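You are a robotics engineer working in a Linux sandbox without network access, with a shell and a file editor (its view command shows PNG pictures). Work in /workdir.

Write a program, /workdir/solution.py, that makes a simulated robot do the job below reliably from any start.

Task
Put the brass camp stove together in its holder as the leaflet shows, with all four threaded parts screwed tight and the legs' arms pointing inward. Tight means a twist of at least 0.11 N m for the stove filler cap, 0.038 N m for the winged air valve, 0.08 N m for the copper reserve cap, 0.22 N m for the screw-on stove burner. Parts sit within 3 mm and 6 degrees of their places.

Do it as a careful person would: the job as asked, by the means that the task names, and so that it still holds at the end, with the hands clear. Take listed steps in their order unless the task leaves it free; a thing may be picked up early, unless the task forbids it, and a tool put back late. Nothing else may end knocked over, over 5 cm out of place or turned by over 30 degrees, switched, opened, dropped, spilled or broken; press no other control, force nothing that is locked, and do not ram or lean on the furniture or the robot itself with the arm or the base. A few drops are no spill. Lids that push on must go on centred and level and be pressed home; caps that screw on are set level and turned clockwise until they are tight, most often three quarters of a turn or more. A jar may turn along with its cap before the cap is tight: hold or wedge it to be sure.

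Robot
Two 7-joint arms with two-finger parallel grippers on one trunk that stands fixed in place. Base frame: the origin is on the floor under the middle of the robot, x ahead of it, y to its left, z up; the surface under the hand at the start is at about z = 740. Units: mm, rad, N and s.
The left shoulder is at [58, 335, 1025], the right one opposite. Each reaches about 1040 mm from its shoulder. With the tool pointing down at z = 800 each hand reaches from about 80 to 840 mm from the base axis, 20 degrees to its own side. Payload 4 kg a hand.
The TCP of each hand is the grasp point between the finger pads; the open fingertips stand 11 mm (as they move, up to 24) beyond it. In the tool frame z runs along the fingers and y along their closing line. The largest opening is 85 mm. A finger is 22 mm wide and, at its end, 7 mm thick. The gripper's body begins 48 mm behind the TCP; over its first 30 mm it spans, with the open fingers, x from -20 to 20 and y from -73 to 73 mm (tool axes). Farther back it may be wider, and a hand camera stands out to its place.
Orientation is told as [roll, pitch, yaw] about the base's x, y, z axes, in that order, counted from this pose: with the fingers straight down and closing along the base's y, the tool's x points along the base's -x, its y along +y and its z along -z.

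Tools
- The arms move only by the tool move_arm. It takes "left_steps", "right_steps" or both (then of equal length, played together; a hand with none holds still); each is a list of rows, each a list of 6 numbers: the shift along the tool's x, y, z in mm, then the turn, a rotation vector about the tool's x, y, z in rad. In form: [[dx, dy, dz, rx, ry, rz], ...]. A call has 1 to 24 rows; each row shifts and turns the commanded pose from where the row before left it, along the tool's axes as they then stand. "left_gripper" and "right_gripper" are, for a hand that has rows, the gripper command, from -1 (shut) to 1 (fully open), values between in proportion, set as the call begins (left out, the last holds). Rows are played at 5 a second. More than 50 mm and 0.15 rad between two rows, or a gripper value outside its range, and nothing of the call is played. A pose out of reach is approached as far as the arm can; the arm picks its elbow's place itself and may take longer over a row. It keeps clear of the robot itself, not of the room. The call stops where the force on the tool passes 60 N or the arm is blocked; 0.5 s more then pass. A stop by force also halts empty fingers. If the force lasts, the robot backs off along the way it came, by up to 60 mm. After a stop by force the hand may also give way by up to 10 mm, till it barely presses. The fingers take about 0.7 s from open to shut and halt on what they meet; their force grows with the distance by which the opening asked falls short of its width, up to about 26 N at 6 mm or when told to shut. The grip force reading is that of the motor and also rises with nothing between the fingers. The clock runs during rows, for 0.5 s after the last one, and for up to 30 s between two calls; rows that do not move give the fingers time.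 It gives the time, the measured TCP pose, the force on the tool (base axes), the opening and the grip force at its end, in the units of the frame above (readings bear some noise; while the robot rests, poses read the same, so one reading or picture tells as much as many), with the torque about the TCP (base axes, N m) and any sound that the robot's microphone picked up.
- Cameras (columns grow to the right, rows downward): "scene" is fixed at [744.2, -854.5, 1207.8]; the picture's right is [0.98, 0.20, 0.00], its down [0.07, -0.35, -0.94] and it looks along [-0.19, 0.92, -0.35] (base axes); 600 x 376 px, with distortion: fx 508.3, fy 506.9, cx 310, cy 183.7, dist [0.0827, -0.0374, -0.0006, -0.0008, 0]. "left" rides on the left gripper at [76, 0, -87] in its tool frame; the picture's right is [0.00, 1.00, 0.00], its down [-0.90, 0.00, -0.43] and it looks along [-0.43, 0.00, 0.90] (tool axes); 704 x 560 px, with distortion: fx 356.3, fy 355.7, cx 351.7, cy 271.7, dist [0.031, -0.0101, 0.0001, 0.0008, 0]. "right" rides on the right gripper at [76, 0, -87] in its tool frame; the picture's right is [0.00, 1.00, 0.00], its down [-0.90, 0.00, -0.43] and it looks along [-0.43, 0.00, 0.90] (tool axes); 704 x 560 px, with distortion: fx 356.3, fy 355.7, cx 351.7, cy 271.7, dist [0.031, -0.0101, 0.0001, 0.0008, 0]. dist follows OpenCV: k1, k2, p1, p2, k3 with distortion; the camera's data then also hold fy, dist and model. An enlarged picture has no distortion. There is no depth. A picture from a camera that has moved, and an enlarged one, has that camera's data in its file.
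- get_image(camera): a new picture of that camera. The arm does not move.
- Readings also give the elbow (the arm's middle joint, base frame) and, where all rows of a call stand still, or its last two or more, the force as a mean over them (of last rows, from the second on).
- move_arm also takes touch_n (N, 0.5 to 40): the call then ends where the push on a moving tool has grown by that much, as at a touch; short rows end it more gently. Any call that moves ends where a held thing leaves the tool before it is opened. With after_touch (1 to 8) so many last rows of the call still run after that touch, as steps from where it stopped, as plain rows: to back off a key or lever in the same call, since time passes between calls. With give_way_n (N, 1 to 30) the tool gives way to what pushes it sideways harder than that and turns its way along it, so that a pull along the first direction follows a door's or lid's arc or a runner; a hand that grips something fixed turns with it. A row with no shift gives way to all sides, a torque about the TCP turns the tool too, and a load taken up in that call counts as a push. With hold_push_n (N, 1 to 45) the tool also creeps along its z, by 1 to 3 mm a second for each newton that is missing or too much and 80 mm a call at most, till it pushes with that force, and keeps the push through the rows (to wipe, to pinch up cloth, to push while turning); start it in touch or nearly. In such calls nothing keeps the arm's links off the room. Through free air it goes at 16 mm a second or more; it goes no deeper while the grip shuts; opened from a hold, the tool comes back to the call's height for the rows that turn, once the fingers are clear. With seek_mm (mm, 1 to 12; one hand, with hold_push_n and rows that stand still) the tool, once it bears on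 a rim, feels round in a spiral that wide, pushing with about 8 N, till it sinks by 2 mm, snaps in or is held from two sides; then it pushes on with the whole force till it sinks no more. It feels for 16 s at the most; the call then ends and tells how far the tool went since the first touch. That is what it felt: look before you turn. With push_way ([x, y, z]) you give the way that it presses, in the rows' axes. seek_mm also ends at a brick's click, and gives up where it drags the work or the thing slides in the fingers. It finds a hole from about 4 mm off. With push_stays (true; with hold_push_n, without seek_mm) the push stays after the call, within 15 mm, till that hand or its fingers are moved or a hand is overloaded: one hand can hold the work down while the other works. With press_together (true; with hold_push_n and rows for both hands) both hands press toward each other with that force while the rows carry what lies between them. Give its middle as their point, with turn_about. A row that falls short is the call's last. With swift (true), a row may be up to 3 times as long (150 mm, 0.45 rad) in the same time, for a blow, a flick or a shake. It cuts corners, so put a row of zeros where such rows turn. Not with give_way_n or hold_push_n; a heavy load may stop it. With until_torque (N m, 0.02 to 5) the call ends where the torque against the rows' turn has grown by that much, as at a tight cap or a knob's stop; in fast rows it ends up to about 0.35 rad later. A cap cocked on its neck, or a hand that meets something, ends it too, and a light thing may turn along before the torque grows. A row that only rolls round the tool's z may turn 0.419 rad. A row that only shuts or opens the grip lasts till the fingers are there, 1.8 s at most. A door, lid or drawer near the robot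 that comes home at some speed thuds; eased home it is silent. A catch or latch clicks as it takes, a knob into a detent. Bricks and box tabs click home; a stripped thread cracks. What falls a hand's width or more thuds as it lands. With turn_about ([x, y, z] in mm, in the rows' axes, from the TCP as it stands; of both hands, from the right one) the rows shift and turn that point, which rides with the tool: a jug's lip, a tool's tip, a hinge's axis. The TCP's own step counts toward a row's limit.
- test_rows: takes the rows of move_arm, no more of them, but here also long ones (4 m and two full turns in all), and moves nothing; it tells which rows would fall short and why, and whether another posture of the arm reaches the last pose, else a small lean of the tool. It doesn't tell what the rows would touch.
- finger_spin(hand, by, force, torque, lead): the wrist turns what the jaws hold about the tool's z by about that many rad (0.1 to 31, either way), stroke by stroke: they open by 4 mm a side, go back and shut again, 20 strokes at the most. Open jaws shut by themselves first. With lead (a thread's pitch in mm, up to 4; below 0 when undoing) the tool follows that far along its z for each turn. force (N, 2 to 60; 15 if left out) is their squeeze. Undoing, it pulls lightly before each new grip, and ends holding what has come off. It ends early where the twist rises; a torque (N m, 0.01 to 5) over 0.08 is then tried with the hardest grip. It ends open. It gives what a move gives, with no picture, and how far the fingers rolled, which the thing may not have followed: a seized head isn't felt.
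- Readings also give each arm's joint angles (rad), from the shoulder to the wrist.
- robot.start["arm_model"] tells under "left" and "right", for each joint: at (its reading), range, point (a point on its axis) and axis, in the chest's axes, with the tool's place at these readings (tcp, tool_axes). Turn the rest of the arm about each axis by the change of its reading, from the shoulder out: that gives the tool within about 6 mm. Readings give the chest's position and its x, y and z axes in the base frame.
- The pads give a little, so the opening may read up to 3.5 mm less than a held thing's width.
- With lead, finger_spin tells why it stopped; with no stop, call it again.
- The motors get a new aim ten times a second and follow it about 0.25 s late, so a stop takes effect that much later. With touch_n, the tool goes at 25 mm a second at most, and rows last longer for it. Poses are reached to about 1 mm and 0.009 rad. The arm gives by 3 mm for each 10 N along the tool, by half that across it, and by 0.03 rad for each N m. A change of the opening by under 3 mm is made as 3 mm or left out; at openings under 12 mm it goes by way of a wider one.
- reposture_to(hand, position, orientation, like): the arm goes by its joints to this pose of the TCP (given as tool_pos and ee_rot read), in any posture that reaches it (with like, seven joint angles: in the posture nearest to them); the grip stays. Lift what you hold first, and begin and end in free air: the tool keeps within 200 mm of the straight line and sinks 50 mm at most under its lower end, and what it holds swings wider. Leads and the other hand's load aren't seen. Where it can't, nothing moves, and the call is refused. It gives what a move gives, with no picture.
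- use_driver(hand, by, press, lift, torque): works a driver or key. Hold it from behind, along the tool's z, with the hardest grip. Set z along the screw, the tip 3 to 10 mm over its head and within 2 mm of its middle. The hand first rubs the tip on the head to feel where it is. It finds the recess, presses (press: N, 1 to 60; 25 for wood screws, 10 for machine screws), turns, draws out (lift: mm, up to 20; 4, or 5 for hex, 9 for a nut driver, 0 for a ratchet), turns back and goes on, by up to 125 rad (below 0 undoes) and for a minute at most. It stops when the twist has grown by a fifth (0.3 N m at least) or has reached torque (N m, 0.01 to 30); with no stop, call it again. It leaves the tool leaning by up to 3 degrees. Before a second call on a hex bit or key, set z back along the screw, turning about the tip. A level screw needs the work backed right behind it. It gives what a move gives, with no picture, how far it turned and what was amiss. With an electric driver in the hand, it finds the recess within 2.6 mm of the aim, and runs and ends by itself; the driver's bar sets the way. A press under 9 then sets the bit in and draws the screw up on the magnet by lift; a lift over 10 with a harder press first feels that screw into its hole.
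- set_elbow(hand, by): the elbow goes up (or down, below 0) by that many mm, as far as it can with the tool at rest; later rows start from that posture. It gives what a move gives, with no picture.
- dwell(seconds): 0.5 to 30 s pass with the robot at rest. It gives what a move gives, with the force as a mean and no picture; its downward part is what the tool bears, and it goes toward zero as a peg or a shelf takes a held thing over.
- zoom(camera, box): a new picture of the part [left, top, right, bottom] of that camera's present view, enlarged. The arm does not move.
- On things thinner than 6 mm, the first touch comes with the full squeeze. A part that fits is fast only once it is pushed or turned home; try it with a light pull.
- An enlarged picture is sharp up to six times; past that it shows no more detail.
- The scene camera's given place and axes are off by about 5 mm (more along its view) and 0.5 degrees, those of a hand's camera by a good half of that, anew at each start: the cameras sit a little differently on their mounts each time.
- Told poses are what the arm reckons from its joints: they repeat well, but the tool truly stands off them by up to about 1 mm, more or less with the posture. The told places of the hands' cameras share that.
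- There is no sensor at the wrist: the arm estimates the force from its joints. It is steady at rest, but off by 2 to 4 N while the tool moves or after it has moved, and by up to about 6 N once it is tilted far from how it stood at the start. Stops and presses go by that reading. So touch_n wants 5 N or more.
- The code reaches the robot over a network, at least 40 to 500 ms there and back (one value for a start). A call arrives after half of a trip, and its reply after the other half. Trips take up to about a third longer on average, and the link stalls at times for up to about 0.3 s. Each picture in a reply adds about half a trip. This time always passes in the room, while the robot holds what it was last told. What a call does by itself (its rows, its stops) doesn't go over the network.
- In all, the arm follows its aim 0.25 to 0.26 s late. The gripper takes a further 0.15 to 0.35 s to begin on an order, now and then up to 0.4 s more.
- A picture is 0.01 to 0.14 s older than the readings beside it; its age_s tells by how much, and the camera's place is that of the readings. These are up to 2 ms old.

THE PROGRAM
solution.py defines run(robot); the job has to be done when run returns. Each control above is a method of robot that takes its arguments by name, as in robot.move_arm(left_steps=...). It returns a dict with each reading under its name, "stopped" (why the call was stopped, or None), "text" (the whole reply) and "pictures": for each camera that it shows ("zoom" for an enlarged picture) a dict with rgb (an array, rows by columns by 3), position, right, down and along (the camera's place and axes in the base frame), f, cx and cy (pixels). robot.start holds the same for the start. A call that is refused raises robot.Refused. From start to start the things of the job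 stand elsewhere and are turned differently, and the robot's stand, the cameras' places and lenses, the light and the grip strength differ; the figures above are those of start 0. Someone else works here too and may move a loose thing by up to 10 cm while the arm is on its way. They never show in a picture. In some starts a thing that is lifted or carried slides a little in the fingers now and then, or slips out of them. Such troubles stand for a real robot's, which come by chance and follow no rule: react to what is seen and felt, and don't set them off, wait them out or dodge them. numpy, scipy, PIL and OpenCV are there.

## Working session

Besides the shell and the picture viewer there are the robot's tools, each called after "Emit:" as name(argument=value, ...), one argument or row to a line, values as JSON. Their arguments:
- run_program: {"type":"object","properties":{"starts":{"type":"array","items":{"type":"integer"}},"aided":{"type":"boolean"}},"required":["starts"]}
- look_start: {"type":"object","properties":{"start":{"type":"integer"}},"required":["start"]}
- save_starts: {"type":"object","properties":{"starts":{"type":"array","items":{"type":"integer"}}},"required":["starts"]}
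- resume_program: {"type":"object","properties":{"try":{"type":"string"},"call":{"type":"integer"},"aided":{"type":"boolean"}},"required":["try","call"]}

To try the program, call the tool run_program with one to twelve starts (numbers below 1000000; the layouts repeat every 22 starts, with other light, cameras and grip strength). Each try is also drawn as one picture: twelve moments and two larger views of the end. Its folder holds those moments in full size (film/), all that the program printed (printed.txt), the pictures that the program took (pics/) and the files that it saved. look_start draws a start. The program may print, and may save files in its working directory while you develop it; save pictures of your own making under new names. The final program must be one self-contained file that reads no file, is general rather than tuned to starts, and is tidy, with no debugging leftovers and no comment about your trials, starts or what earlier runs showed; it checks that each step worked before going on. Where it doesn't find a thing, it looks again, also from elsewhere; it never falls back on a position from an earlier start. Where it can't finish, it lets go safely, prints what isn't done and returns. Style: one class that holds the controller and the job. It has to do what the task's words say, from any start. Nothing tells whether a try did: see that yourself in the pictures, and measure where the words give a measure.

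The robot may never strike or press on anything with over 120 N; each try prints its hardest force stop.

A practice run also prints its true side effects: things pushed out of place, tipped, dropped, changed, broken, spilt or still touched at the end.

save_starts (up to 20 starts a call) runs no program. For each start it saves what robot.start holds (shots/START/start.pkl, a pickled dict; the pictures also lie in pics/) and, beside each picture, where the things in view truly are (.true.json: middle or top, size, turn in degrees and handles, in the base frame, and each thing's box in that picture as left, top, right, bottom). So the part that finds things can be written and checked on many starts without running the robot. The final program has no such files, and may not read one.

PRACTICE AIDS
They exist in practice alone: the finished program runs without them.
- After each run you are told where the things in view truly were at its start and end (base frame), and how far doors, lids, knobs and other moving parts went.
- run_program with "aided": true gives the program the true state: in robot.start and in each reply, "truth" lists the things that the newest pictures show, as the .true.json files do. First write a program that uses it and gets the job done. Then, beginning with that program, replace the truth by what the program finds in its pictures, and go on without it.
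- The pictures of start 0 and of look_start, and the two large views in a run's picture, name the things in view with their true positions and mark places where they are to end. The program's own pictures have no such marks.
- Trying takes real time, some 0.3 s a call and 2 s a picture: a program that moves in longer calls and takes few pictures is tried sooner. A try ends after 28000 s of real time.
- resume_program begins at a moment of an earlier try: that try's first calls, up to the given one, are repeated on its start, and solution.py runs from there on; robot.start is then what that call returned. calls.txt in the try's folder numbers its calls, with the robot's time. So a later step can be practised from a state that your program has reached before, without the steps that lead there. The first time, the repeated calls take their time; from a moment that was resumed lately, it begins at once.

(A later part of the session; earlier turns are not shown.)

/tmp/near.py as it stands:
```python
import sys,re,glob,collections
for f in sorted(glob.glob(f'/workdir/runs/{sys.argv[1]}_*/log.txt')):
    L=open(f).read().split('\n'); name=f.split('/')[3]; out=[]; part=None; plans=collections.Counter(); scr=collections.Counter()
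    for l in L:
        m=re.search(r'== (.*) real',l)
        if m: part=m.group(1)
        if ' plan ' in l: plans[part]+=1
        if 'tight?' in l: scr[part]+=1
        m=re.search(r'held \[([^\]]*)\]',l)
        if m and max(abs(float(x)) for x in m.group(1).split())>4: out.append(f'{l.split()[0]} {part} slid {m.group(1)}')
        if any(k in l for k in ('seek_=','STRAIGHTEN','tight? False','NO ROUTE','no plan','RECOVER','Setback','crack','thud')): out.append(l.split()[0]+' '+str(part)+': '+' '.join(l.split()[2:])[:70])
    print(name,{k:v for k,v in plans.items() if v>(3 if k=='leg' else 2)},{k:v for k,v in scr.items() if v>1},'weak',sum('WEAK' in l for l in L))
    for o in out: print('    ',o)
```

Emit:
run_program(
  starts=[0,2,4,6,8,11,12,15,17,19,20,21],
  aided=true,
)

```text
start 0: the program ran to its end; ended at 2052 s after 1104 calls; force stops 0; side effects: none; picture: runs/046_start0/film.png
truly, at the start (base frame, mm): spirit cup middle [523.0, -96.0, 746.0], turned -8.0 degrees; inner flame cap middle [821.0, 16.0, 750.0], turned -40.0 degrees; black outer flame cap middle [906.0, -68.0, 755.0], turned -75.0 degrees; stove windshield middle [414.0, 151.0, 787.0], turned -41.0 degrees; stove leg middle [364.0, 110.0, 820.0], turned -131.0 degrees; stove leg middle [402.0, 77.0, 820.0], turned -131.0 degrees; stove leg middle [439.0, 44.0, 820.0], turned -131.0 degrees; iron pot ring middle [526.0, 218.0, 768.0], turned -41.0 degrees; stove filler cap middle [513.0, -177.0, 751.0], turned -140.0 degrees; winged air valve middle [703.0, 121.0, 746.0], turned -3.0 degrees; copper reserve cap middle [831.0, -43.0, 761.0], turned 127.0 degrees; screw-on stove burner middle [587.0, -255.0, 758.0], turned -78.0 degrees; stove frame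 board middle [467.0, 150.0, 756.0], turned -41.0 degrees; brass stove body middle [610.0, 22.0, 796.0], turned -45.0 degrees; stove leaflet middle [794.0, 253.0, 873.0], turned -50.0 degrees; stove burner board middle [731.0, -118.0, 751.0], turned -45.0 degrees
truly, at the end (base frame, mm): spirit cup middle [602.0, 21.0, 833.0], turned 44.0 degrees; black outer flame cap middle [601.0, 22.0, 882.0], turned 74.0 degrees; stove windshield middle [601.0, 23.0, 850.0], turned -57.0 degrees; stove leg middle [641.0, 60.0, 851.0], turned 45.0 degrees; stove leg middle [547.0, 36.0, 851.0], turned 165.0 degrees; stove leg middle [615.0, -32.0, 851.0], turned -75.0 degrees; iron pot ring middle [602.0, 22.0, 914.0], turned 15.0 degrees; stove filler cap middle [569.0, -10.0, 828.0], turned -122.0 degrees; winged air valve middle [569.0, -10.0, 842.0], turned -165.0 degrees; screw-on stove burner middle [601.0, 21.0, 857.0], turned -32.0 degrees; door lever middle [644.0, 872.0, 1021.0], turned to -0.0 degrees (shut 0.0, open 40.0)
truly, parts that move: door lever turns from 0 (shut) to 40 (open) degrees: -0 at the start, -0 to -0 on the way, -0 at the end
The stove is put together.
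calls 1104 real 3254 sim 2052.3

start 2: the program ran to its end; ended at 3406 s after 1457 calls; force stops 0; side effects: st leg0 on the floor; st leg2 on the floor; picture: runs/046_start2/film.png
truly, at the start (base frame, mm): spirit cup middle [670.0, 67.0, 746.0], turned 70.0 degrees; inner flame cap middle [800.0, -44.0, 749.0], turned -35.0 degrees; black outer flame cap middle [551.0, -196.0, 752.0], turned 153.0 degrees; stove windshield middle [430.0, -125.0, 775.0], turned 170.0 degrees; stove leg middle [333.0, 8.0, 820.0], turned -133.0 degrees; stove leg middle [369.0, -26.0, 820.0], turned -133.0 degrees; stove leg middle [406.0, -60.0, 820.0], turned -133.0 degrees; iron pot ring middle [497.0, 112.0, 768.0], turned -43.0 degrees; stove filler cap middle [486.0, -186.0, 751.0], turned 28.0 degrees; winged air valve middle [777.0, -360.0, 746.0], turned 18.0 degrees; copper reserve cap middle [631.0, -349.0, 749.0], turned 126.0 degrees; screw-on stove burner middle [789.0, -244.0, 766.0], turned -32.0 degrees; stove frame board middle [436.0, 46.0, 756.0], turned -43.0 degrees; brass stove body middle [610.0, -49.0, 796.0], turned -45.0 degrees; stove leaflet middle [787.0, 187.0, 873.0], turned -40.0 degrees
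truly, at the end (base frame, mm): spirit cup middle [601.0, -50.0, 833.0], turned 115.0 degrees; inner flame cap middle [600.0, -50.0, 879.0], turned 40.0 degrees; black outer flame cap middle [600.0, -50.0, 882.0], turned 119.0 degrees; stove windshield middle [602.0, -49.0, 850.0], turned 138.0 degrees; stove leg middle [522.0, 63.0, 3.0], turned 168.0 degrees; stove leg middle [615.0, -104.0, 851.0], turned -75.0 degrees; stove leg middle [-184.0, 516.0, 3.0], turned -125.0 degrees; iron pot ring middle [496.0, 113.0, 768.0], turned -44.0 degrees; stove filler cap middle [568.0, -82.0, 828.0], turned -13.0 degrees; winged air valve middle [568.0, -82.0, 842.0], turned -180.0 degrees; copper reserve cap middle [588.0, -6.0, 824.0], turned 61.0 degrees; screw-on stove burner middle [600.0, -50.0, 857.0], turned -98.0 degrees; door lever middle [644.0, 801.0, 1021.0], turned to -0.0 degrees (shut 0.0, open 40.0); light switch rocker middle [837.0, 554.0, 1193.0], turned to 7.0 degrees (shut -7.0, open 7.0)
truly, parts that move: light switch rocker turns from -7 (shut) to 7 (open) degrees: 7 at the start, 7 to 7 on the way, 7 at the end; door lever turns from 0 (shut) to 40 (open) degrees: -0 at the start, -0 to -0 on the way, -0 at the end
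Setback with the air valve: there is no way to take hold of it.
Setback with the leg: the arm did not get there.
Setback with the leg: there is no clear way.
Setback with the leg: there is no way to take hold of it.
Stopped: the leg was not found.
Not done: seating the leg, seating the leg, seating the pot ring.
calls 1457 real 5560 sim 3406.2

start 4: the program ran to its end; ended at 1918 s after 780 calls; force stops 0; side effects: st air screw on the floor; picture: runs/046_start4/film.png
truly, at the start (base frame, mm): spirit cup middle [485.0, 147.0, 758.0], turned 116.0 degrees; inner flame cap middle [805.0, 61.0, 749.0], turned -164.0 degrees; black outer flame cap middle [751.0, 105.0, 752.0], turned 57.0 degrees; stove windshield middle [530.0, -126.0, 775.0], turned -38.0 degrees; stove leg middle [416.0, 116.0, 820.0], turned -137.0 degrees; stove leg middle [450.0, 80.0, 820.0], turned -137.0 degrees; stove leg middle [484.0, 43.0, 820.0], turned -137.0 degrees; iron pot ring middle [589.0, 207.0, 768.0], turned -47.0 degrees; stove filler cap middle [686.0, -269.0, 751.0], turned -49.0 degrees; winged air valve middle [596.0, -74.0, 746.0], turned 159.0 degrees; copper reserve cap middle [803.0, -17.0, 761.0], turned 8.0 degrees; screw-on stove burner middle [911.0, -171.0, 757.0], turned 46.0 degrees; stove frame board middle [523.0, 146.0, 756.0], turned -47.0 degrees; brass stove body middle [681.0, 22.0, 796.0], turned -45.0 degrees; stove leaflet middle [873.0, 274.0, 873.0], turned -46.0 degrees
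truly, at the end (base frame, mm): spirit cup middle [485.0, 147.0, 758.0], turned 116.0 degrees; inner flame cap middle [805.0, 61.0, 749.0], turned -164.0 degrees; black outer flame cap middle [751.0, 105.0, 752.0], turned 57.0 degrees; stove windshield middle [530.0, -126.0, 775.0], turned -38.0 degrees; stove leg middle [416.0, 116.0, 820.0], turned -137.0 degrees; stove leg middle [450.0, 80.0, 820.0], turned -137.0 degrees; stove leg middle [484.0, 43.0, 820.0], turned -137.0 degrees; iron pot ring middle [589.0, 207.0, 768.0], turned -47.0 degrees; stove filler cap middle [640.0, -11.0, 828.0], turned -61.0 degrees; winged air valve middle [386.0, 76.0, 10.0], turned -104.0 degrees; screw-on stove burner middle [911.0, -171.0, 757.0], turned 46.0 degrees; stove burner board middle [785.0, -134.0, 751.0], turned -45.0 degrees; green t-shirt middle [1127.0, -52.0, 775.0], its own corners (two of the hem, then the upper outer ends) [[1073.0, 8.0, 742.0], [1140.0, -33.0, 741.0], [1069.0, -133.0, 741.0], [1136.0, 42.0, 743.0]], the middle of its top edge [1155.0, -155.0, 742.0], 17% lying open; brass stove body middle [681.0, 22.0, 796.0], turned -45.0 degrees
Setback with the air valve: there is no way to take hold of it.
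Setback with the air valve: there is no way to take hold of it.
Setback with the air valve: there is no way to take hold of it.
Setback with the air valve: there is no way to take hold of it.
Setback with the air valve: there is no way to take hold of it.
Setback with the air valve: there is no way to take hold of it.
Setback with the air valve: there is no way to take hold of it.
Setback with the air valve: there is no way to take hold of it.
Setback with the air valve: there is no way to take hold of it.
Setback with the air valve: there is no way to take hold of it.
Setback with the air valve: there is no way to take hold of it.
Setback with the air valve: there is no way to take hold of it.
Setback with the air valve: there is no way to take hold of it.
Setback with the air valve: there is no way to take hold of it.
Stopped: the air valve could not be brought onto its seat.
Traceback (most recent call last):
  File "solution.py", line 2164, in run
    job.run()
    ~~~~~~~^^
  File "solution.py", line 2040, in run
    self.withdraw()
    ~~~~~~~~~~~~~^^
  File "solution.py", line 2026, in withdraw
    self.recover()
    ~~~~~~~~~~~~^^
  File "solution.py", line 2063, in new
    if after: after(self, out, s, *a, **k)
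              ~~~~~^^^^^^^^^^^^^^^^^^^^^^^
  File "solution.py", line 2117, in _recovered
    if PENDING and SETBACKS[0] == STOP_AT_SETBACK: PENDING.clear(); raise LookupError('SETBACKS')
                                                                    ^^^^^^^^^^^^^^^^^^^^^^^^^^^^^
LookupError: SETBACKS

calls 780 real 3337 sim 1917.8

start 6: the program ran to its end; ended at 1587 s after 924 calls; force stops 0; side effects: none; picture: runs/046_start6/film.png
truly, at the start (base frame, mm): spirit cup middle [430.0, 1.0, 746.0], turned -60.0 degrees; inner flame cap middle [824.0, -114.0, 749.0], turned 0.0 degrees; black outer flame cap middle [778.0, -143.0, 764.0], turned 8.0 degrees; stove windshield middle [386.0, 209.0, 787.0], turned -44.0 degrees; stove leg middle [335.0, 170.0, 820.0], turned -134.0 degrees; stove leg middle [371.0, 136.0, 820.0], turned -134.0 degrees; stove leg middle [407.0, 101.0, 820.0], turned -134.0 degrees; iron pot ring middle [501.0, 271.0, 768.0], turned -44.0 degrees; stove filler cap middle [701.0, 151.0, 751.0], turned 125.0 degrees; winged air valve middle [561.0, -45.0, 746.0], turned 101.0 degrees; copper reserve cap middle [727.0, 29.0, 761.0], turned -30.0 degrees; screw-on stove burner middle [530.0, 30.0, 764.0], turned -153.0 degrees; stove frame board middle [439.0, 206.0, 756.0], turned -44.0 degrees; brass stove body middle [610.0, 93.0, 796.0], turned -45.0 degrees; stove leaflet middle [824.0, 292.0, 873.0], turned -35.0 degrees
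truly, at the end (base frame, mm): spirit cup middle [601.0, 92.0, 833.0], turned -21.0 degrees; inner flame cap middle [601.0, 91.0, 879.0], turned 29.0 degrees; black outer flame cap middle [602.0, 92.0, 882.0], turned 37.0 degrees; stove windshield middle [601.0, 92.0, 850.0], turned 145.0 degrees; stove leg middle [641.0, 131.0, 851.0], turned 45.0 degrees; stove leg middle [547.0, 107.0, 851.0], turned 165.0 degrees; stove leg middle [615.0, 37.0, 851.0], turned -75.0 degrees; iron pot ring middle [601.0, 91.0, 914.0], turned -45.0 degrees; stove filler cap middle [569.0, 60.0, 828.0], turned 78.0 degrees; winged air valve middle [569.0, 60.0, 842.0], turned 179.0 degrees; copper reserve cap middle [590.0, 135.0, 824.0], turned -34.0 degrees; screw-on stove burner middle [601.0, 92.0, 857.0], turned -156.0 degrees; stove frame board middle [439.0, 206.0, 756.0], turned -44.0 degrees
Setback with the inner flame cap: there is no way to take hold of it.
The stove is put together.
calls 924 real 2680 sim 1586.8

start 8: the program ran to its end; ended at 1936 s after 1074 calls; force stops 0; side effects: none; picture: runs/046_start8/film.png
truly, at the start (base frame, mm): spirit cup middle [428.0, 168.0, 758.0], turned 114.0 degrees; inner flame cap middle [764.0, 130.0, 749.0], turned 119.0 degrees; black outer flame cap middle [542.0, -58.0, 752.0], turned -133.0 degrees; stove windshield middle [453.0, 49.0, 775.0], turned 138.0 degrees; stove leg middle [324.0, 171.0, 820.0], turned -135.0 degrees; stove leg middle [360.0, 135.0, 820.0], turned -135.0 degrees; stove leg middle [395.0, 100.0, 820.0], turned -135.0 degrees; iron pot ring middle [492.0, 269.0, 768.0], turned -45.0 degrees; stove filler cap middle [689.0, 169.0, 751.0], turned 11.0 degrees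; winged air valve middle [664.0, -64.0, 758.0], turned 102.0 degrees; copper reserve cap middle [754.0, -35.0, 761.0], turned -3.0 degrees; screw-on stove burner middle [528.0, 18.0, 757.0], turned 130.0 degrees; stove frame board middle [429.0, 205.0, 756.0], turned -45.0 degrees; brass stove body middle [610.0, 93.0, 796.0], turned -45.0 degrees; stove leaflet middle [817.0, 340.0, 873.0], turned -61.0 degrees; stove burner board middle [739.0, -100.0, 751.0], turned -65.0 degrees
truly, at the end (base frame, mm): spirit cup middle [600.0, 91.0, 833.0], turned -82.0 degrees; inner flame cap middle [601.0, 91.0, 879.0], turned 118.0 degrees; black outer flame cap middle [600.0, 91.0, 882.0], turned -99.0 degrees; stove windshield middle [601.0, 92.0, 850.0], turned -177.0 degrees; stove leg middle [640.0, 131.0, 851.0], turned 45.0 degrees; stove leg middle [547.0, 106.0, 851.0], turned 165.0 degrees; stove leg middle [615.0, 37.0, 851.0], turned -75.0 degrees; iron pot ring middle [600.0, 90.0, 914.0], turned -45.0 degrees; stove filler cap middle [569.0, 60.0, 828.0], turned 65.0 degrees; winged air valve middle [569.0, 60.0, 842.0], turned 150.0 degrees; copper reserve cap middle [589.0, 135.0, 824.0], turned 8.0 degrees; screw-on stove burner middle [600.0, 91.0, 857.0], turned -106.0 degrees; stove frame board middle [429.0, 205.0, 756.0], turned -45.0 degrees
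Setback with the windshield: there is no clear way.
The stove is put together.
calls 1074 real 3070 sim 1935.5

start 11: the program ran to its end; ended at 2207 s after 982 calls; force stops 0; side effects: none; picture: runs/046_start11/film.png
truly, at the start (base frame, mm): spirit cup middle [473.0, 99.0, 758.0], turned -132.0 degrees; inner flame cap middle [785.0, -292.0, 761.0], turned 41.0 degrees; black outer flame cap middle [711.0, -376.0, 752.0], turned -9.0 degrees; stove windshield middle [384.0, -47.0, 782.0], turned -143.0 degrees; stove leg middle [432.0, 25.0, 820.0], turned -130.0 degrees; stove leg middle [471.0, -7.0, 820.0], turned -130.0 degrees; stove leg middle [509.0, -39.0, 820.0], turned -130.0 degrees; iron pot ring middle [591.0, 138.0, 768.0], turned -40.0 degrees; stove filler cap middle [629.0, -286.0, 751.0], turned 42.0 degrees; winged air valve middle [562.0, -89.0, 746.0], turned 56.0 degrees; copper reserve cap middle [530.0, -141.0, 749.0], turned 61.0 degrees; screw-on stove burner middle [950.0, -184.0, 757.0], turned 119.0 degrees; stove frame board middle [533.0, 69.0, 756.0], turned -40.0 degrees; brass stove body middle [681.0, -49.0, 796.0], turned -45.0 degrees
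truly, at the end (base frame, mm): spirit cup middle [671.0, -50.0, 833.0], turned 161.0 degrees; inner flame cap middle [597.0, -56.0, 763.0], turned -170.0 degrees; black outer flame cap middle [711.0, -376.0, 752.0], turned -9.0 degrees; stove windshield middle [384.0, -47.0, 782.0], turned -143.0 degrees; stove leg middle [432.0, 25.0, 820.0], turned -130.0 degrees; stove leg middle [471.0, -7.0, 820.0], turned -130.0 degrees; stove leg middle [510.0, -39.0, 820.0], turned -130.0 degrees; iron pot ring middle [591.0, 138.0, 768.0], turned -40.0 degrees; stove filler cap middle [640.0, -81.0, 828.0], turned 56.0 degrees; winged air valve middle [640.0, -81.0, 842.0], turned -166.0 degrees; copper reserve cap middle [661.0, -6.0, 824.0], turned 76.0 degrees; screw-on stove burner middle [672.0, -49.0, 857.0], turned -13.0 degrees; door lever middle [715.0, 801.0, 1021.0], turned to -0.0 degrees (shut 0.0, open 40.0)
truly, parts that move: door lever turns from 0 (shut) to 40 (open) degrees: -0 at the start, -0 to -0 on the way, -0 at the end
Setback with the air valve: it is no longer where it was.
Setback with the burner: there is no way to take hold of it.
Setback with the burner: it slipped in the fingers.
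Setback with the inner flame cap: it slipped in the fingers.
Setback with the inner flame cap: it is no longer where it was.
Setback with the inner flame cap: it slipped in the fingers.
Setback with the inner flame cap: there is no way to take hold of it.
Setback with the inner flame cap: there is no way to take hold of it.
Setback with the inner flame cap: there is no way to take hold of it.
Setback with the inner flame cap: there is no way to take hold of it.
Setback with the inner flame cap: there is no way to take hold of it.
Setback with the inner flame cap: there is no way to take hold of it.
Setback with the inner flame cap: there is no way to take hold of it.
Setback with the inner flame cap: there is no way to take hold of it.
Stopped: SETBACKS.
Not done: seating the inner flame cap, seating the outer flame cap, seating the windshield, seating the leg, seating the leg, seating the leg, seating the pot ring.
calls 982 real 3697 sim 2207.1

start 12: the program ran to its end; ended at 2185 s after 1160 calls; force stops 0; side effects: none; picture: runs/046_start12/film.png
truly, at the start (base frame, mm): spirit cup middle [456.0, -78.0, 746.0], turned -53.0 degrees; inner flame cap middle [686.0, -264.0, 749.0], turned -59.0 degrees; black outer flame cap middle [714.0, 83.0, 752.0], turned -78.0 degrees; stove windshield middle [383.0, 134.0, 787.0], turned -47.0 degrees; stove leg middle [330.0, 98.0, 820.0], turned -137.0 degrees; stove leg middle [364.0, 61.0, 820.0], turned -137.0 degrees; stove leg middle [399.0, 25.0, 820.0], turned -137.0 degrees; iron pot ring middle [502.0, 190.0, 768.0], turned -47.0 degrees; stove filler cap middle [791.0, -244.0, 751.0], turned 170.0 degrees; winged air valve middle [530.0, -153.0, 746.0], turned 144.0 degrees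; copper reserve cap middle [901.0, -73.0, 749.0], turned 6.0 degrees; screw-on stove burner middle [546.0, -126.0, 757.0], turned -117.0 degrees; stove frame board middle [436.0, 129.0, 756.0], turned -47.0 degrees; brass stove body middle [610.0, 22.0, 796.0], turned -45.0 degrees; stove burner board middle [744.0, -117.0, 751.0], turned -40.0 degrees
truly, at the end (base frame, mm): spirit cup middle [602.0, 21.0, 833.0], turned -55.0 degrees; inner flame cap middle [602.0, 21.0, 879.0], turned -114.0 degrees; black outer flame cap middle [602.0, 21.0, 882.0], turned -93.0 degrees; stove windshield middle [602.0, 21.0, 850.0], turned -136.0 degrees; stove leg middle [641.0, 60.0, 851.0], turned 44.0 degrees; stove leg middle [547.0, 36.0, 851.0], turned 164.0 degrees; stove leg middle [615.0, -33.0, 851.0], turned -76.0 degrees; iron pot ring middle [601.0, 21.0, 914.0], turned -45.0 degrees; stove filler cap middle [569.0, -10.0, 828.0], turned -131.0 degrees; winged air valve middle [569.0, -10.0, 842.0], turned -151.0 degrees; copper reserve cap middle [590.0, 65.0, 824.0], turned 97.0 degrees; screw-on stove burner middle [601.0, 21.0, 857.0], turned -81.0 degrees; door lever middle [644.0, 872.0, 1021.0], turned to -0.0 degrees (shut 0.0, open 40.0)
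truly, parts that move: door lever turns from 0 (shut) to 40 (open) degrees: -0 at the start, -0 to -0 on the way, -0 at the end
Setback with the reserve cap: there is no way to take hold of it.
Setback with the burner: it slipped in the fingers.
The stove is put together.
calls 1160 real 3291 sim 2185.1

start 15: the program ran to its end; ended at 1577 s after 925 calls; force stops 0; side effects: none; picture: runs/046_start15/film.png
truly, at the start (base frame, mm): spirit cup middle [514.0, -67.0, 746.0], turned 133.0 degrees; inner flame cap middle [643.0, -211.0, 749.0], turned -171.0 degrees; black outer flame cap middle [809.0, -144.0, 764.0], turned 53.0 degrees; stove windshield middle [393.0, 5.0, 782.0], turned -61.0 degrees; stove leg middle [382.0, 132.0, 820.0], turned -132.0 degrees; stove leg middle [419.0, 99.0, 820.0], turned -132.0 degrees; stove leg middle [456.0, 65.0, 820.0], turned -132.0 degrees; iron pot ring middle [545.0, 239.0, 768.0], turned -42.0 degrees; stove filler cap middle [855.0, -25.0, 763.0], turned -153.0 degrees; winged air valve middle [698.0, 173.0, 746.0], turned -130.0 degrees; copper reserve cap middle [798.0, 35.0, 761.0], turned 104.0 degrees; screw-on stove burner middle [750.0, -243.0, 757.0], turned -165.0 degrees; stove frame board middle [485.0, 172.0, 756.0], turned -42.0 degrees; brass stove body middle [645.0, 57.0, 796.0], turned -45.0 degrees; stove leaflet middle [895.0, 258.0, 873.0], turned -46.0 degrees
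truly, at the end (base frame, mm): spirit cup middle [636.0, 56.0, 833.0], turned 120.0 degrees; black outer flame cap middle [636.0, 55.0, 882.0], turned 68.0 degrees; stove windshield middle [636.0, 56.0, 850.0], turned -61.0 degrees; stove leg middle [675.0, 96.0, 851.0], turned 45.0 degrees; stove leg middle [582.0, 70.0, 851.0], turned 165.0 degrees; stove leg middle [651.0, 2.0, 851.0], turned -75.0 degrees; iron pot ring middle [637.0, 57.0, 914.0], turned -45.0 degrees; stove filler cap middle [605.0, 24.0, 828.0], turned 171.0 degrees; winged air valve middle [605.0, 24.0, 842.0], turned 180.0 degrees; screw-on stove burner middle [636.0, 56.0, 857.0], turned -168.0 degrees
The stove is put together.
calls 925 real 2538 sim 1577.1

start 17: the program ran to its end; ended at 1515 s after 938 calls; force stops 0; side effects: none; picture: runs/046_start17/film.png
truly, at the start (base frame, mm): spirit cup middle [374.0, -33.0, 746.0], turned 174.0 degrees; inner flame cap middle [693.0, -90.0, 749.0], turned 135.0 degrees; black outer flame cap middle [660.0, 30.0, 752.0], turned 31.0 degrees; stove windshield middle [496.0, 179.0, 787.0], turned 172.0 degrees; stove leg middle [428.0, 234.0, 820.0], turned 176.0 degrees; stove leg middle [424.0, 184.0, 820.0], turned 176.0 degrees; stove leg middle [421.0, 134.0, 820.0], turned 176.0 degrees; iron pot ring middle [612.0, 171.0, 768.0], turned -94.0 degrees; stove filler cap middle [445.0, -63.0, 751.0], turned 117.0 degrees; winged air valve middle [359.0, -173.0, 758.0], turned 31.0 degrees; copper reserve cap middle [423.0, -253.0, 761.0], turned -70.0 degrees; screw-on stove burner middle [674.0, -300.0, 757.0], turned 54.0 degrees; brass stove body middle [547.0, -16.0, 796.0], turned -90.0 degrees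; stove burner board middle [469.0, -239.0, 751.0], turned -90.0 degrees; stove frame board middle [522.0, 177.0, 756.0], turned -94.0 degrees; stove leaflet middle [853.0, -3.0, 873.0], turned -98.0 degrees
truly, at the end (base frame, mm): spirit cup middle [540.0, -10.0, 833.0], turned 149.0 degrees; inner flame cap middle [540.0, -9.0, 879.0], turned 165.0 degrees; black outer flame cap middle [540.0, -10.0, 882.0], turned 46.0 degrees; stove windshield middle [541.0, -9.0, 850.0], turned 141.0 degrees; stove leg middle [596.0, -10.0, 851.0], turned 0.0 degrees; stove leg middle [512.0, 40.0, 851.0], turned 120.0 degrees; stove leg middle [511.0, -58.0, 851.0], turned -120.0 degrees; iron pot ring middle [541.0, -10.0, 914.0], turned -90.0 degrees; stove filler cap middle [495.0, -9.0, 828.0], turned 140.0 degrees; winged air valve middle [495.0, -9.0, 842.0], turned 14.0 degrees; copper reserve cap middle [563.0, 29.0, 824.0], turned -59.0 degrees; screw-on stove burner middle [540.0, -10.0, 857.0], turned 4.0 degrees; stove burner board middle [469.0, -239.0, 751.0], turned -90.0 degrees
The stove is put together.
calls 938 real 2617 sim 1514.8

start 19: the program ran to its end; ended at 2186 s after 1081 calls; force stops 0; side effects: none; picture: runs/046_start19/film.png
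truly, at the start (base frame, mm): spirit cup middle [410.0, 160.0, 758.0], turned 57.0 degrees; inner flame cap middle [845.0, -94.0, 749.0], turned 81.0 degrees; black outer flame cap middle [588.0, -233.0, 752.0], turned -50.0 degrees; stove windshield middle [435.0, -30.0, 775.0], turned 47.0 degrees; stove leg middle [331.0, 150.0, 820.0], turned -133.0 degrees; stove leg middle [367.0, 116.0, 820.0], turned -133.0 degrees; stove leg middle [404.0, 82.0, 820.0], turned -133.0 degrees; iron pot ring middle [496.0, 253.0, 768.0], turned -43.0 degrees; stove filler cap middle [489.0, -151.0, 751.0], turned -176.0 degrees; winged air valve middle [553.0, -206.0, 746.0], turned -43.0 degrees; copper reserve cap middle [761.0, 28.0, 761.0], turned 40.0 degrees; screw-on stove burner middle [630.0, -106.0, 769.0], turned 100.0 degrees; brass stove body middle [575.0, 57.0, 796.0], turned -45.0 degrees; stove frame board middle [434.0, 187.0, 756.0], turned -43.0 degrees; stove leaflet middle [754.0, 318.0, 873.0], turned -42.0 degrees; stove burner board middle [681.0, -79.0, 751.0], turned -43.0 degrees
truly, at the end (base frame, mm): spirit cup middle [566.0, 57.0, 833.0], turned -4.0 degrees; black outer flame cap middle [565.0, 57.0, 882.0], turned -38.0 degrees; stove windshield middle [565.0, 57.0, 850.0], turned 65.0 degrees; stove leg middle [606.0, 96.0, 851.0], turned 45.0 degrees; stove leg middle [512.0, 72.0, 851.0], turned 165.0 degrees; stove leg middle [580.0, 3.0, 851.0], turned -76.0 degrees; iron pot ring middle [565.0, 57.0, 914.0], turned 14.0 degrees; stove filler cap middle [533.0, 25.0, 828.0], turned -179.0 degrees; winged air valve middle [533.0, 25.0, 842.0], turned -147.0 degrees; copper reserve cap middle [554.0, 100.0, 824.0], turned 126.0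 degrees; screw-on stove burner middle [566.0, 57.0, 857.0], turned -23.0 degrees; light switch rocker middle [802.0, 660.0, 1193.0], turned to 7.0 degrees (shut -7.0, open 7.0); stove frame board middle [434.0, 187.0, 756.0], turned -43.0 degrees; stove leaflet middle [754.0, 318.0, 873.0], turned -42.0 degrees; door lever middle [609.0, 907.0, 1021.0], turned to -0.0 degrees (shut 0.0, open 40.0)
truly, parts that move: light switch rocker turns from -7 (shut) to 7 (open) degrees: 7 at the start, 7 to 7 on the way, 7 at the end; door lever turns from 0 (shut) to 40 (open) degrees: -0 at the start, -0 to -0 on the way, -0 at the end
Setback with the windshield: there is no clear way.
Setback with the windshield: it is no longer where it was.
The stove is put together.
calls 1081 real 3268 sim 2185.6

start 20: the program ran to its end; ended at 1694 s after 926 calls; force stops 0; side effects: none; picture: runs/046_start20/film.png
truly, at the start (base frame, mm): spirit cup middle [387.0, -109.0, 746.0], turned -65.0 degrees; inner flame cap middle [727.0, 106.0, 749.0], turned -136.0 degrees; black outer flame cap middle [590.0, -282.0, 752.0], turned 67.0 degrees; stove windshield middle [532.0, 227.0, 787.0], turned 20.0 degrees; stove leg middle [462.0, 287.0, 820.0], turned 179.0 degrees; stove leg middle [461.0, 237.0, 820.0], turned 179.0 degrees; stove leg middle [459.0, 187.0, 820.0], turned 179.0 degrees; iron pot ring middle [649.0, 233.0, 768.0], turned -91.0 degrees; stove filler cap middle [412.0, 40.0, 751.0], turned 44.0 degrees; winged air valve middle [410.0, -244.0, 746.0], turned 100.0 degrees; copper reserve cap middle [517.0, -93.0, 761.0], turned 139.0 degrees; screw-on stove burner middle [440.0, 114.0, 758.0], turned 172.0 degrees;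 stove frame board middle [559.0, 235.0, 756.0], turned -91.0 degrees; stove burner board middle [576.0, -141.0, 751.0], turned -89.0 degrees; brass stove body middle [597.0, 34.0, 796.0], turned -90.0 degrees
truly, at the end (base frame, mm): spirit cup middle [590.0, 41.0, 833.0], turned -69.0 degrees; inner flame cap middle [590.0, 41.0, 879.0], turned -118.0 degrees; black outer flame cap middle [590.0, 41.0, 882.0], turned 146.0 degrees; stove windshield middle [590.0, 40.0, 850.0], turned 80.0 degrees; stove leg middle [646.0, 41.0, 851.0], turned -1.0 degrees; stove leg middle [562.0, 90.0, 851.0], turned 121.0 degrees; stove leg middle [562.0, -8.0, 851.0], turned -120.0 degrees; iron pot ring middle [590.0, 40.0, 914.0], turned -90.0 degrees; stove filler cap middle [545.0, 41.0, 828.0], turned 44.0 degrees; winged air valve middle [545.0, 41.0, 842.0], turned 15.0 degrees; copper reserve cap middle [612.0, 80.0, 824.0], turned 133.0 degrees; screw-on stove burner middle [590.0, 41.0, 857.0], turned 51.0 degrees; stove frame board middle [559.0, 235.0, 756.0], turned -91.0 degrees
The stove is put together.
calls 926 real 2713 sim 1694.1

start 21: the program ran to its end; ended at 2054 s after 963 calls; force stops 0; side effects: none; picture: runs/046_start21/film.png
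truly, at the start (base frame, mm): spirit cup middle [404.0, 116.0, 746.0], turned 74.0 degrees; inner flame cap middle [568.0, -91.0, 761.0], turned -19.0 degrees; black outer flame cap middle [489.0, 14.0, 752.0], turned 98.0 degrees; stove windshield middle [361.0, 298.0, 775.0], turned 65.0 degrees; stove leg middle [458.0, 286.0, 820.0], turned -178.0 degrees; stove leg middle [459.0, 236.0, 820.0], turned -178.0 degrees; stove leg middle [461.0, 186.0, 820.0], turned -178.0 degrees; iron pot ring middle [648.0, 241.0, 768.0], turned -88.0 degrees; stove filler cap middle [430.0, -248.0, 751.0], turned -135.0 degrees; winged air valve middle [674.0, -277.0, 746.0], turned 139.0 degrees; copper reserve cap middle [465.0, 63.0, 749.0], turned -175.0 degrees; screw-on stove burner middle [380.0, -142.0, 758.0], turned 57.0 degrees; brass stove body middle [597.0, 34.0, 796.0], turned -90.0 degrees; stove burner board middle [565.0, -145.0, 751.0], turned -91.0 degrees; stove frame board middle [558.0, 239.0, 756.0], turned -88.0 degrees
truly, at the end (base frame, mm): spirit cup middle [590.0, 41.0, 833.0], turned 14.0 degrees; black outer flame cap middle [589.0, 39.0, 882.0], turned 15.0 degrees; stove windshield middle [589.0, 39.0, 850.0], turned 95.0 degrees; stove leg middle [646.0, 40.0, 851.0], turned 0.0 degrees; stove leg middle [562.0, 89.0, 851.0], turned 118.0 degrees; stove leg middle [561.0, -8.0, 851.0], turned -120.0 degrees; iron pot ring middle [590.0, 39.0, 914.0], turned -90.0 degrees; stove filler cap middle [545.0, 40.0, 828.0], turned 172.0 degrees; winged air valve middle [545.0, 40.0, 842.0], turned 15.0 degrees; copper reserve cap middle [613.0, 79.0, 824.0], turned 166.0 degrees; stove frame board middle [558.0, 239.0, 756.0], turned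 -89.0 degrees
The stove is put together.
calls 963 real 2960 sim 2054.1
```

```bash
cd /workdir; python3 /tmp/near.py 046; grep -h "SHOVE" runs/046_start*/log.txt | head -100
```

```text
046_start0 {'air valve': 3, 'inner flame cap': 3, 'outer flame cap': 3} {} weak 0
     1008 leg slid  6.9 -0.  -0.9
     1018 leg: hold_=8 seek_=3 [619.2 -44.1 931. ] F [-2.7 -0.9 6. ] Mz -0.02 gap 6.5
     1034 leg: hold_=8 seek_=4 [617.5 -47. 930.3] F [ 3.8 -3.6 5. ] Mz -0.11 gap 6.5 
     1050 leg: hold_=8 seek_=6 [616.9 -44.1 910.7] F [ 2. -1.7 -4.6] Mz -0.16 gap 6.5
     1055 leg slid -5.3 -0.4  1.2
046_start11 {'air valve': 4, 'burner': 4, 'inner flame cap': 4} {} weak 8
     Setback air valve: the air valve: it is no longer where it was.
     346 air valve: RECOVER 36.3 0.0
     Setback burner: the burner: there is no way to take hold of it.
     570 burner: RECOVER 59.6 0.0
     Setback burner: the burner: it slipped in the fingers.
     587 burner: RECOVER 27.8 0.1
     Setback inner flame cap: the inner flame cap: it slipped in the fingers.
     792 inner flame cap: RECOVER 0.0 25.8
     Setback inner flame cap: the inner flame cap: it is no longer where it was.
     814 inner flame cap: RECOVER 31.8 0.1
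     Setback inner flame cap: the inner flame cap: it slipped in the fingers.
     879 inner flame cap: RECOVER 0.0 22.9
     938 inner flame cap: no plan
     Setback inner flame cap: the inner flame cap: there is no way to take hold of it.
     938 inner flame cap: RECOVER 11.8 0.1
     945 inner flame cap: no plan
     Setback inner flame cap: the inner flame cap: there is no way to take hold of it.
     945 inner flame cap: RECOVER 11.8 0.1
     951 inner flame cap: no plan
     Setback inner flame cap: the inner flame cap: there is no way to take hold of it.
     951 inner flame cap: RECOVER 11.8 0.0
     957 inner flame cap: no plan
     Setback inner flame cap: the inner flame cap: there is no way to take hold of it.
     957 inner flame cap: RECOVER 11.8 0.0
     963 inner flame cap: no plan
     Setback inner flame cap: the inner flame cap: there is no way to take hold of it.
     963 inner flame cap: RECOVER 11.8 0.0
     969 inner flame cap: no plan
     Setback inner flame cap: the inner flame cap: there is no way to take hold of it.
     969 inner flame cap: RECOVER 11.8 0.0
     975 inner flame cap: no plan
     Setback inner flame cap: the inner flame cap: there is no way to take hold of it.
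     975 inner flame cap: RECOVER 11.8 0.1
     981 inner flame cap: no plan
     Setback inner flame cap: the inner flame cap: there is no way to take hold of it.
     981 inner flame cap: RECOVER 11.8 0.1
046_start12 {'air valve': 3, 'burner': 3} {} weak 9
     Setback reserve cap: the reserve cap: there is no way to take hold of it.
     309 reserve cap: RECOVER 35.3 0.1
     446 air valve slid -4.2  0.   5.3
     Setback burner: the burner: it slipped in the fingers.
     692 burner: RECOVER 27.2 0.1
     1134 pot ring slid -3.  -0.   4.6
046_start15 {} {} weak 0
     859 leg: hold_=8 seek_=3 [655. -14.2 907.6] F [-0.4 -2.6 1.3] Mz 0.18 gap 6.4 r
046_start17 {} {} weak 1
     382 air valve: hold_=8 seek_=3 [495.4 -9.2 864.9] F [-0.7 -0.8 1.8] Mz -0.02 gap 24.8
046_start19 {'reserve cap': 3} {} weak 5
     218 filler cap: hold_=8 seek_=3 [532. 24.5 844.6] F [1. 2.1 0.8] Mz 0.2 gap 25.2 r3 it
     NO windshield: right [389.7 -29.9 906.9] [448.8 -21.6 811.1] [25. -4.6] False
     Setback windshield: the windshield: there is no clear way.
     868 windshield: RECOVER 0.0 32.1
     Setback windshield: the windshield: it is no longer where it was.
     880 windshield: RECOVER 70.0 0.1
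046_start2 {'air valve': 3, 'leg': 4} {} weak 48
     Setback air valve: the air valve: there is no way to take hold of it.
     332 air valve: RECOVER 32.8 0.0
     410 air valve: hold_=8 seek_=3 [568.4 -79.7 866.4] F [-1.7 -9.7 10.3] Mz 0.06 gap 24.
     Setback leg: the leg: the arm did not get there.
     805 leg: RECOVER 6.4 40.4
     812 leg: [322.3 -4.4 919. ] F [-0.8 -0.5 2.3] Mz -0.04 gap 15.9 heard: thud, th
     NO leg: left [356.3 -34.1 913.6] [651.8 -0.5 959.6] [-0.3 14.7] True
     Setback leg: the leg: there is no clear way.
     865 leg: RECOVER 6.4 41.0
     NO leg: left [356.3 -34.1 913.7] [357.6 -34.8 908. ] [-0.3 -2.8] True
     1110 leg: no plan
     Setback leg: the leg: there is no way to take hold of it.
     1110 leg: RECOVER 15.9 0.0
     1135 leg: hold_=8 seek_=3 [ 598.1 -124.1 889.2] F [1.4 0.9 9.9] Mz 0.31 gap 6.4 
     1153 leg: STRAIGHTEN
     1216 leg: hold_=8 seek_=4 [352.9 -30.1 838.3] F [-2.4 -4.1 6.2] Mz 0.15 gap 6.4 
     1221 leg: [321.7 -0.7 998.8] F [ 0.5 -2.2 1.3] Mz -0.03 gap 18.8 heard: thud, th
046_start20 {} {} weak 0
     370 air valve: hold_=8 seek_=3 [543.1 40.4 866.2] F [ 4.3 1.1 -0.1] Mz -0.12 gap 24.9
     710 outer flame cap: hold_=8 seek_=3 [591. 42.9 900.7] F [-4. -6.2 7. ] Mz -0.13 gap 29.1 t
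046_start21 {'air valve': 3} {} weak 0
     697 inner flame cap slid -1.2  0.   4.5
046_start4 {'air valve': 3} {} weak 22
     409 air valve: [639.5 -10.4 915. ] F [-0.9 -0.1 -2.3] Mz 0.02 gap 37.2 heard: thud, t
     648 air valve: no plan
     Setback air valve: the air valve: there is no way to take hold of it.
     648 air valve: RECOVER 37.2 0.1
     657 air valve: no plan
     Setback air valve: the air valve: there is no way to take hold of it.
     657 air valve: RECOVER 37.2 0.0
     666 air valve: no plan
     Setback air valve: the air valve: there is no way to take hold of it.
     666 air valve: RECOVER 37.2 0.0
     675 air valve: no plan
     Setback air valve: the air valve: there is no way to take hold of it.
     675 air valve: RECOVER 37.2 0.1
     681 air valve: no plan
     Setback air valve: the air valve: there is no way to take hold of it.
     681 air valve: RECOVER 37.2 0.0
     690 air valve: no plan
     Setback air valve: the air valve: there is no way to take hold of it.
     690 air valve: RECOVER 37.2 0.1
     699 air valve: no plan
     Setback air valve: the air valve: there is no way to take hold of it.
     699 air valve: RECOVER 37.2 0.0
     708 air valve: no plan
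     Setback air valve: the air valve: there is no way to take hold of it.
     708 air valve: RECOVER 37.2 0.0
     717 air valve: no plan
     Setback air valve: the air valve: there is no way to take hold of it.
     717 air valve: RECOVER 37.2 0.0
     726 air valve: no plan
     Setback air valve: the air valve: there is no way to take hold of it.
     726 air valve: RECOVER 37.2 0.1
     735 air valve: no plan
     Setback air valve: the air valve: there is no way to take hold of it.
     735 air valve: RECOVER 37.2 0.0
     762 air valve: no plan
     Setback air valve: the air valve: there is no way to take hold of it.
     762 air valve: RECOVER 37.2 0.0
     771 air valve: no plan
     Setback air valve: the air valve: there is no way to take hold of it.
     771 air valve: RECOVER 37.2 0.1
     780 air valve: no plan
     Setback air valve: the air valve: there is no way to take hold of it.
     780 air valve: RECOVER 37.2 0.2
046_start6 {} {} weak 0
     156 filler cap: hold_=8 seek_=3 [566.5 58.8 844.3] F [2.7 0.8 1.1] Mz 0.03 gap 25.2 r3
     261 reserve cap: hold_=8 seek_=3 [583.6 136.5 844.1] F [0. 1.6 0.8] Mz -0.2 gap 22.9 r3
     Setback inner flame cap: the inner flame cap: there is no way to take hold of it.
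     662 inner flame cap: RECOVER 59.9 0.2
046_start8 {'air valve': 3} {'reserve cap': 2} weak 0
     349 reserve cap: tight? False
     867 outer flame cap: hold_=8 seek_=3 [601.1 91.8 899.9] F [ 0.9 -0.4 6.1] Mz -0.17 gap 28.8
     NO windshield: left [393.5 -10.6 883.7] [452.4 66.3 810.7] [25. -4.5] False
     Setback windshield: the windshield: there is no clear way.
     885 windshield: RECOVER 0.0 15.9
SHOVE ['burner', 'inner flame cap', 'air valve', 'spirit cup']
 312   621  SHOVE from [703.4 129.9 750.8] tilt 113
 318   640  SHOVED to [688.5 155.2 752.3] 19s
 499   944  SHOVE from [522.5 -95.4 740. ] tilt 1
 505   960  SHOVED to [496.9 -81.2 739.6] 15s
 544  1017  SHOVE from [ 599.8 -277.   749.9] tilt 72
 550  1033  SHOVED to [ 627.6 -268.8  750.4] 14s
 693  1320  SHOVE from [814.2   9.2 751.2] tilt 91
 699  1336  SHOVED to [833.6 -10.6 751.4] 21s
SHOVE ['filler cap', 'inner flame cap', 'burner', 'spirit cup']
 132   306  SHOVE from [ 628.2 -283.7  741.6] tilt 1
 138   324  SHOVED to [ 656.1 -276.   741.9] 15s
 502   965  SHOVE from [472.4  98.1 753.1] tilt 1
 508   983  SHOVED to [451.4 119.  753.3] 17s
 570  1085  SHOVE from [ 968.4 -167.6  747.8] tilt 71
 769  1492  SHOVE from [ 779.7 -288.5  751.7] tilt 2
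 775  1510  SHOVED to [ 807.8 -288.4  751.7] 19s
 938  1904  SHOVE from [596.7 -49.  759.8] tilt 50
 945  1949  SHOVE from [595.1 -49.  761.1] tilt 48
 951  1987  SHOVE from [595.6 -46.6 758.8] tilt 49
 957  2024  SHOVE from [594.9 -46.9 759.2] tilt 48
 963  2062  SHOVE from [595.5 -46.8 759.2] tilt 49
 969  2099  SHOVE from [595.5 -46.7 759. ] tilt 48
 975  2136  SHOVE from [595.8 -46.7 759. ] tilt 49
 981  2173  SHOVE from [595.8 -46.8 759.6] tilt 50
SHOVE ['filler cap', 'reserve cap', 'inner flame cap', 'pot ring']
 212   512  SHOVE from [ 790.1 -242.9  739.1] tilt 1
 218   528  SHOVED to [ 765.1 -256.7  739.1] 15s
 309   705  SHOVE from [900.7 -71.5 740.7] tilt 2
 845  1654  SHOVE from [ 686.4 -264.2  739.9] tilt 0
 851  1670  SHOVED to [ 707.3 -286.1  739.9] 17s
1107  2083  SHOVE from [501.4 190.2 762.1] tilt 0
1113  2103  SHOVED to [530.6 190.3 762.5] 22s
SHOVE ['air valve', 'pot ring', 'spirit cup', 'burner']
 312   588  SHOVE from [704.6 167.2 750.9] tilt 113
 318   604  SHOVED to [705.8 196.5 751.5] 16s
 463   826  SHOVE from [514.  -67.9 740.8] tilt 1
 469   845  SHOVED to [542.8 -68.2 741.5] 19s
 510   905  SHOVE from [ 739.3 -266.3  748.7] tilt 71
 515   915  SHOVED to [ 739.3 -266.3  748.7] 8s
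 876  1492  SHOVE from [544.6 238.5 762.4] tilt 0
 882  1509  SHOVED to [574.1 239.  762.4] 19s
SHOVE ['filler cap', 'pot ring', 'spirit cup', 'air valve']
 119   247  SHOVE from [444.8 -63.  740.3] tilt 0
 125   262  SHOVED to [444.9 -91.8 742.1] 16s
 323   561  SHOVE from [ 354.2 -165.3  762.6] tilt 115
 329   575  SHOVED to [ 383.2 -165.1  763. ] 15s
 472   785  SHOVE from [373.5 -33.1 740.3] tilt 1
 479   809  SHOVED to [393.8 -12.5 740.9] 20s
 889  1427  SHOVE from [612.5 170.9 762.5] tilt 0
 895  1447  SHOVED to [640.8 170.8 763.2] 23s
SHOVE ['outer flame cap', 'windshield', 'reserve cap', 'filler cap']
 186   459  SHOVE from [ 488.1 -150.1  740.6] tilt 1
 192   477  SHOVED to [ 495.2 -122.5  740.6] 19s
 293   664  SHOVE from [760.8  28.8 753. ] tilt 0
 299   681  SHOVED to [789.   29.4 752.7] 17s
 821  1702  SHOVE from [ 587.  -232.5  740.3] tilt 0
 827  1721  SHOVED to [ 614.7 -240.5  741. ] 18s
 867  1784  SHOVE from [434.4 -30.  740.8] tilt 0
SHOVE ['pot ring', 'outer flame cap', 'filler cap', 'air valve']
 134   303  SHOVE from [ 485.7 -186.8  740.2] tilt 1
 140   318  SHOVED to [ 460.8 -200.8  740. ] 16s
 332   610  SHOVE from [ 773.5 -351.7  751.1] tilt 114
 683  1164  SHOVE from [ 551.  -196.6  740.3] tilt 0
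 689  1181  SHOVED to [ 530.8 -176.   740.8] 23s
1110  2354  SHOVE from [367.6 -38.4 765.6] tilt 95
SHOVE ['pot ring', 'air valve', 'burner', 'spirit cup']
 310   608  SHOVE from [ 401.3 -245.5  750.6] tilt 115
 316   623  SHOVED to [ 430.3 -245.   752.1] 15s
 459   849  SHOVE from [ 387.3 -108.6  739.5] tilt 1
 465   866  SHOVED to [394.5 -81.1 740.1] 15s
 507   931  SHOVE from [436.5 140.4 748.9] tilt 72
 515   958  SHOVED to [409.2 133.5 749.1] 25s
 876  1599  SHOVE from [648.6 233.9 761.9] tilt 0
 883  1622  SHOVED to [677.6 233.7 761.9] 37s
SHOVE ['outer flame cap', 'pot ring', 'filler cap', 'spirit cup']
 123   342  SHOVE from [ 430.  -247.9  740.5] tilt 0
 129   361  SHOVED to [ 408.9 -228.2  740. ] 19s
 480  1070  SHOVE from [404.  115.7 740.1] tilt 1
 486  1088  SHOVED to [379.5 101.2 739.8] 15s
 721  1564  SHOVE from [489.2  13.5 740. ] tilt 1
 727  1584  SHOVED to [480.9  42.2 740.8] 20s
 914  1943  SHOVE from [647.3 240.9 762.1] tilt 0
 920  1965  SHOVED to [676.4 240.4 762.5] 21s
SHOVE ['pot ring', 'outer flame cap', 'reserve cap', 'air valve']
 209   416  SHOVE from [802.9 -16.8 752.3] tilt 1
 215   430  SHOVED to [827.1  -1.7 753.1] 15s
 321   611  SHOVE from [592.8 -82.  750.9] tilt 114
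 327   630  SHOVED to [ 601.1 -110.1  752.2] 18s
 648  1478  SHOVE from [ 919.7 -167.   745.4] tilt 0
 657  1510  SHOVE from [ 923.  -169.6  744.8] tilt 15
 666  1544  SHOVE from [ 921.4 -169.   746.8] tilt 15
 675  1577  SHOVE from [ 921.8 -167.9  741.8] tilt 5
 681  1600  SHOVE from [ 923.8 -175.5  747. ] tilt 65
 690  1626  SHOVE from [ 918.9 -168.   743.5] tilt 16
 699  1657  SHOVE from [ 918.8 -169.8  759.9] tilt 161
 708  1688  SHOVE from [ 918.7 -167.8  748.2] tilt 5
 717  1722  SHOVE from [ 921.2 -169.2  745.4] tilt 9
 726  1757  SHOVE from [ 921.9 -169.   745.9] tilt 11
 735  1791  SHOVE from [ 924.  -170.2  743.3] tilt 14
```

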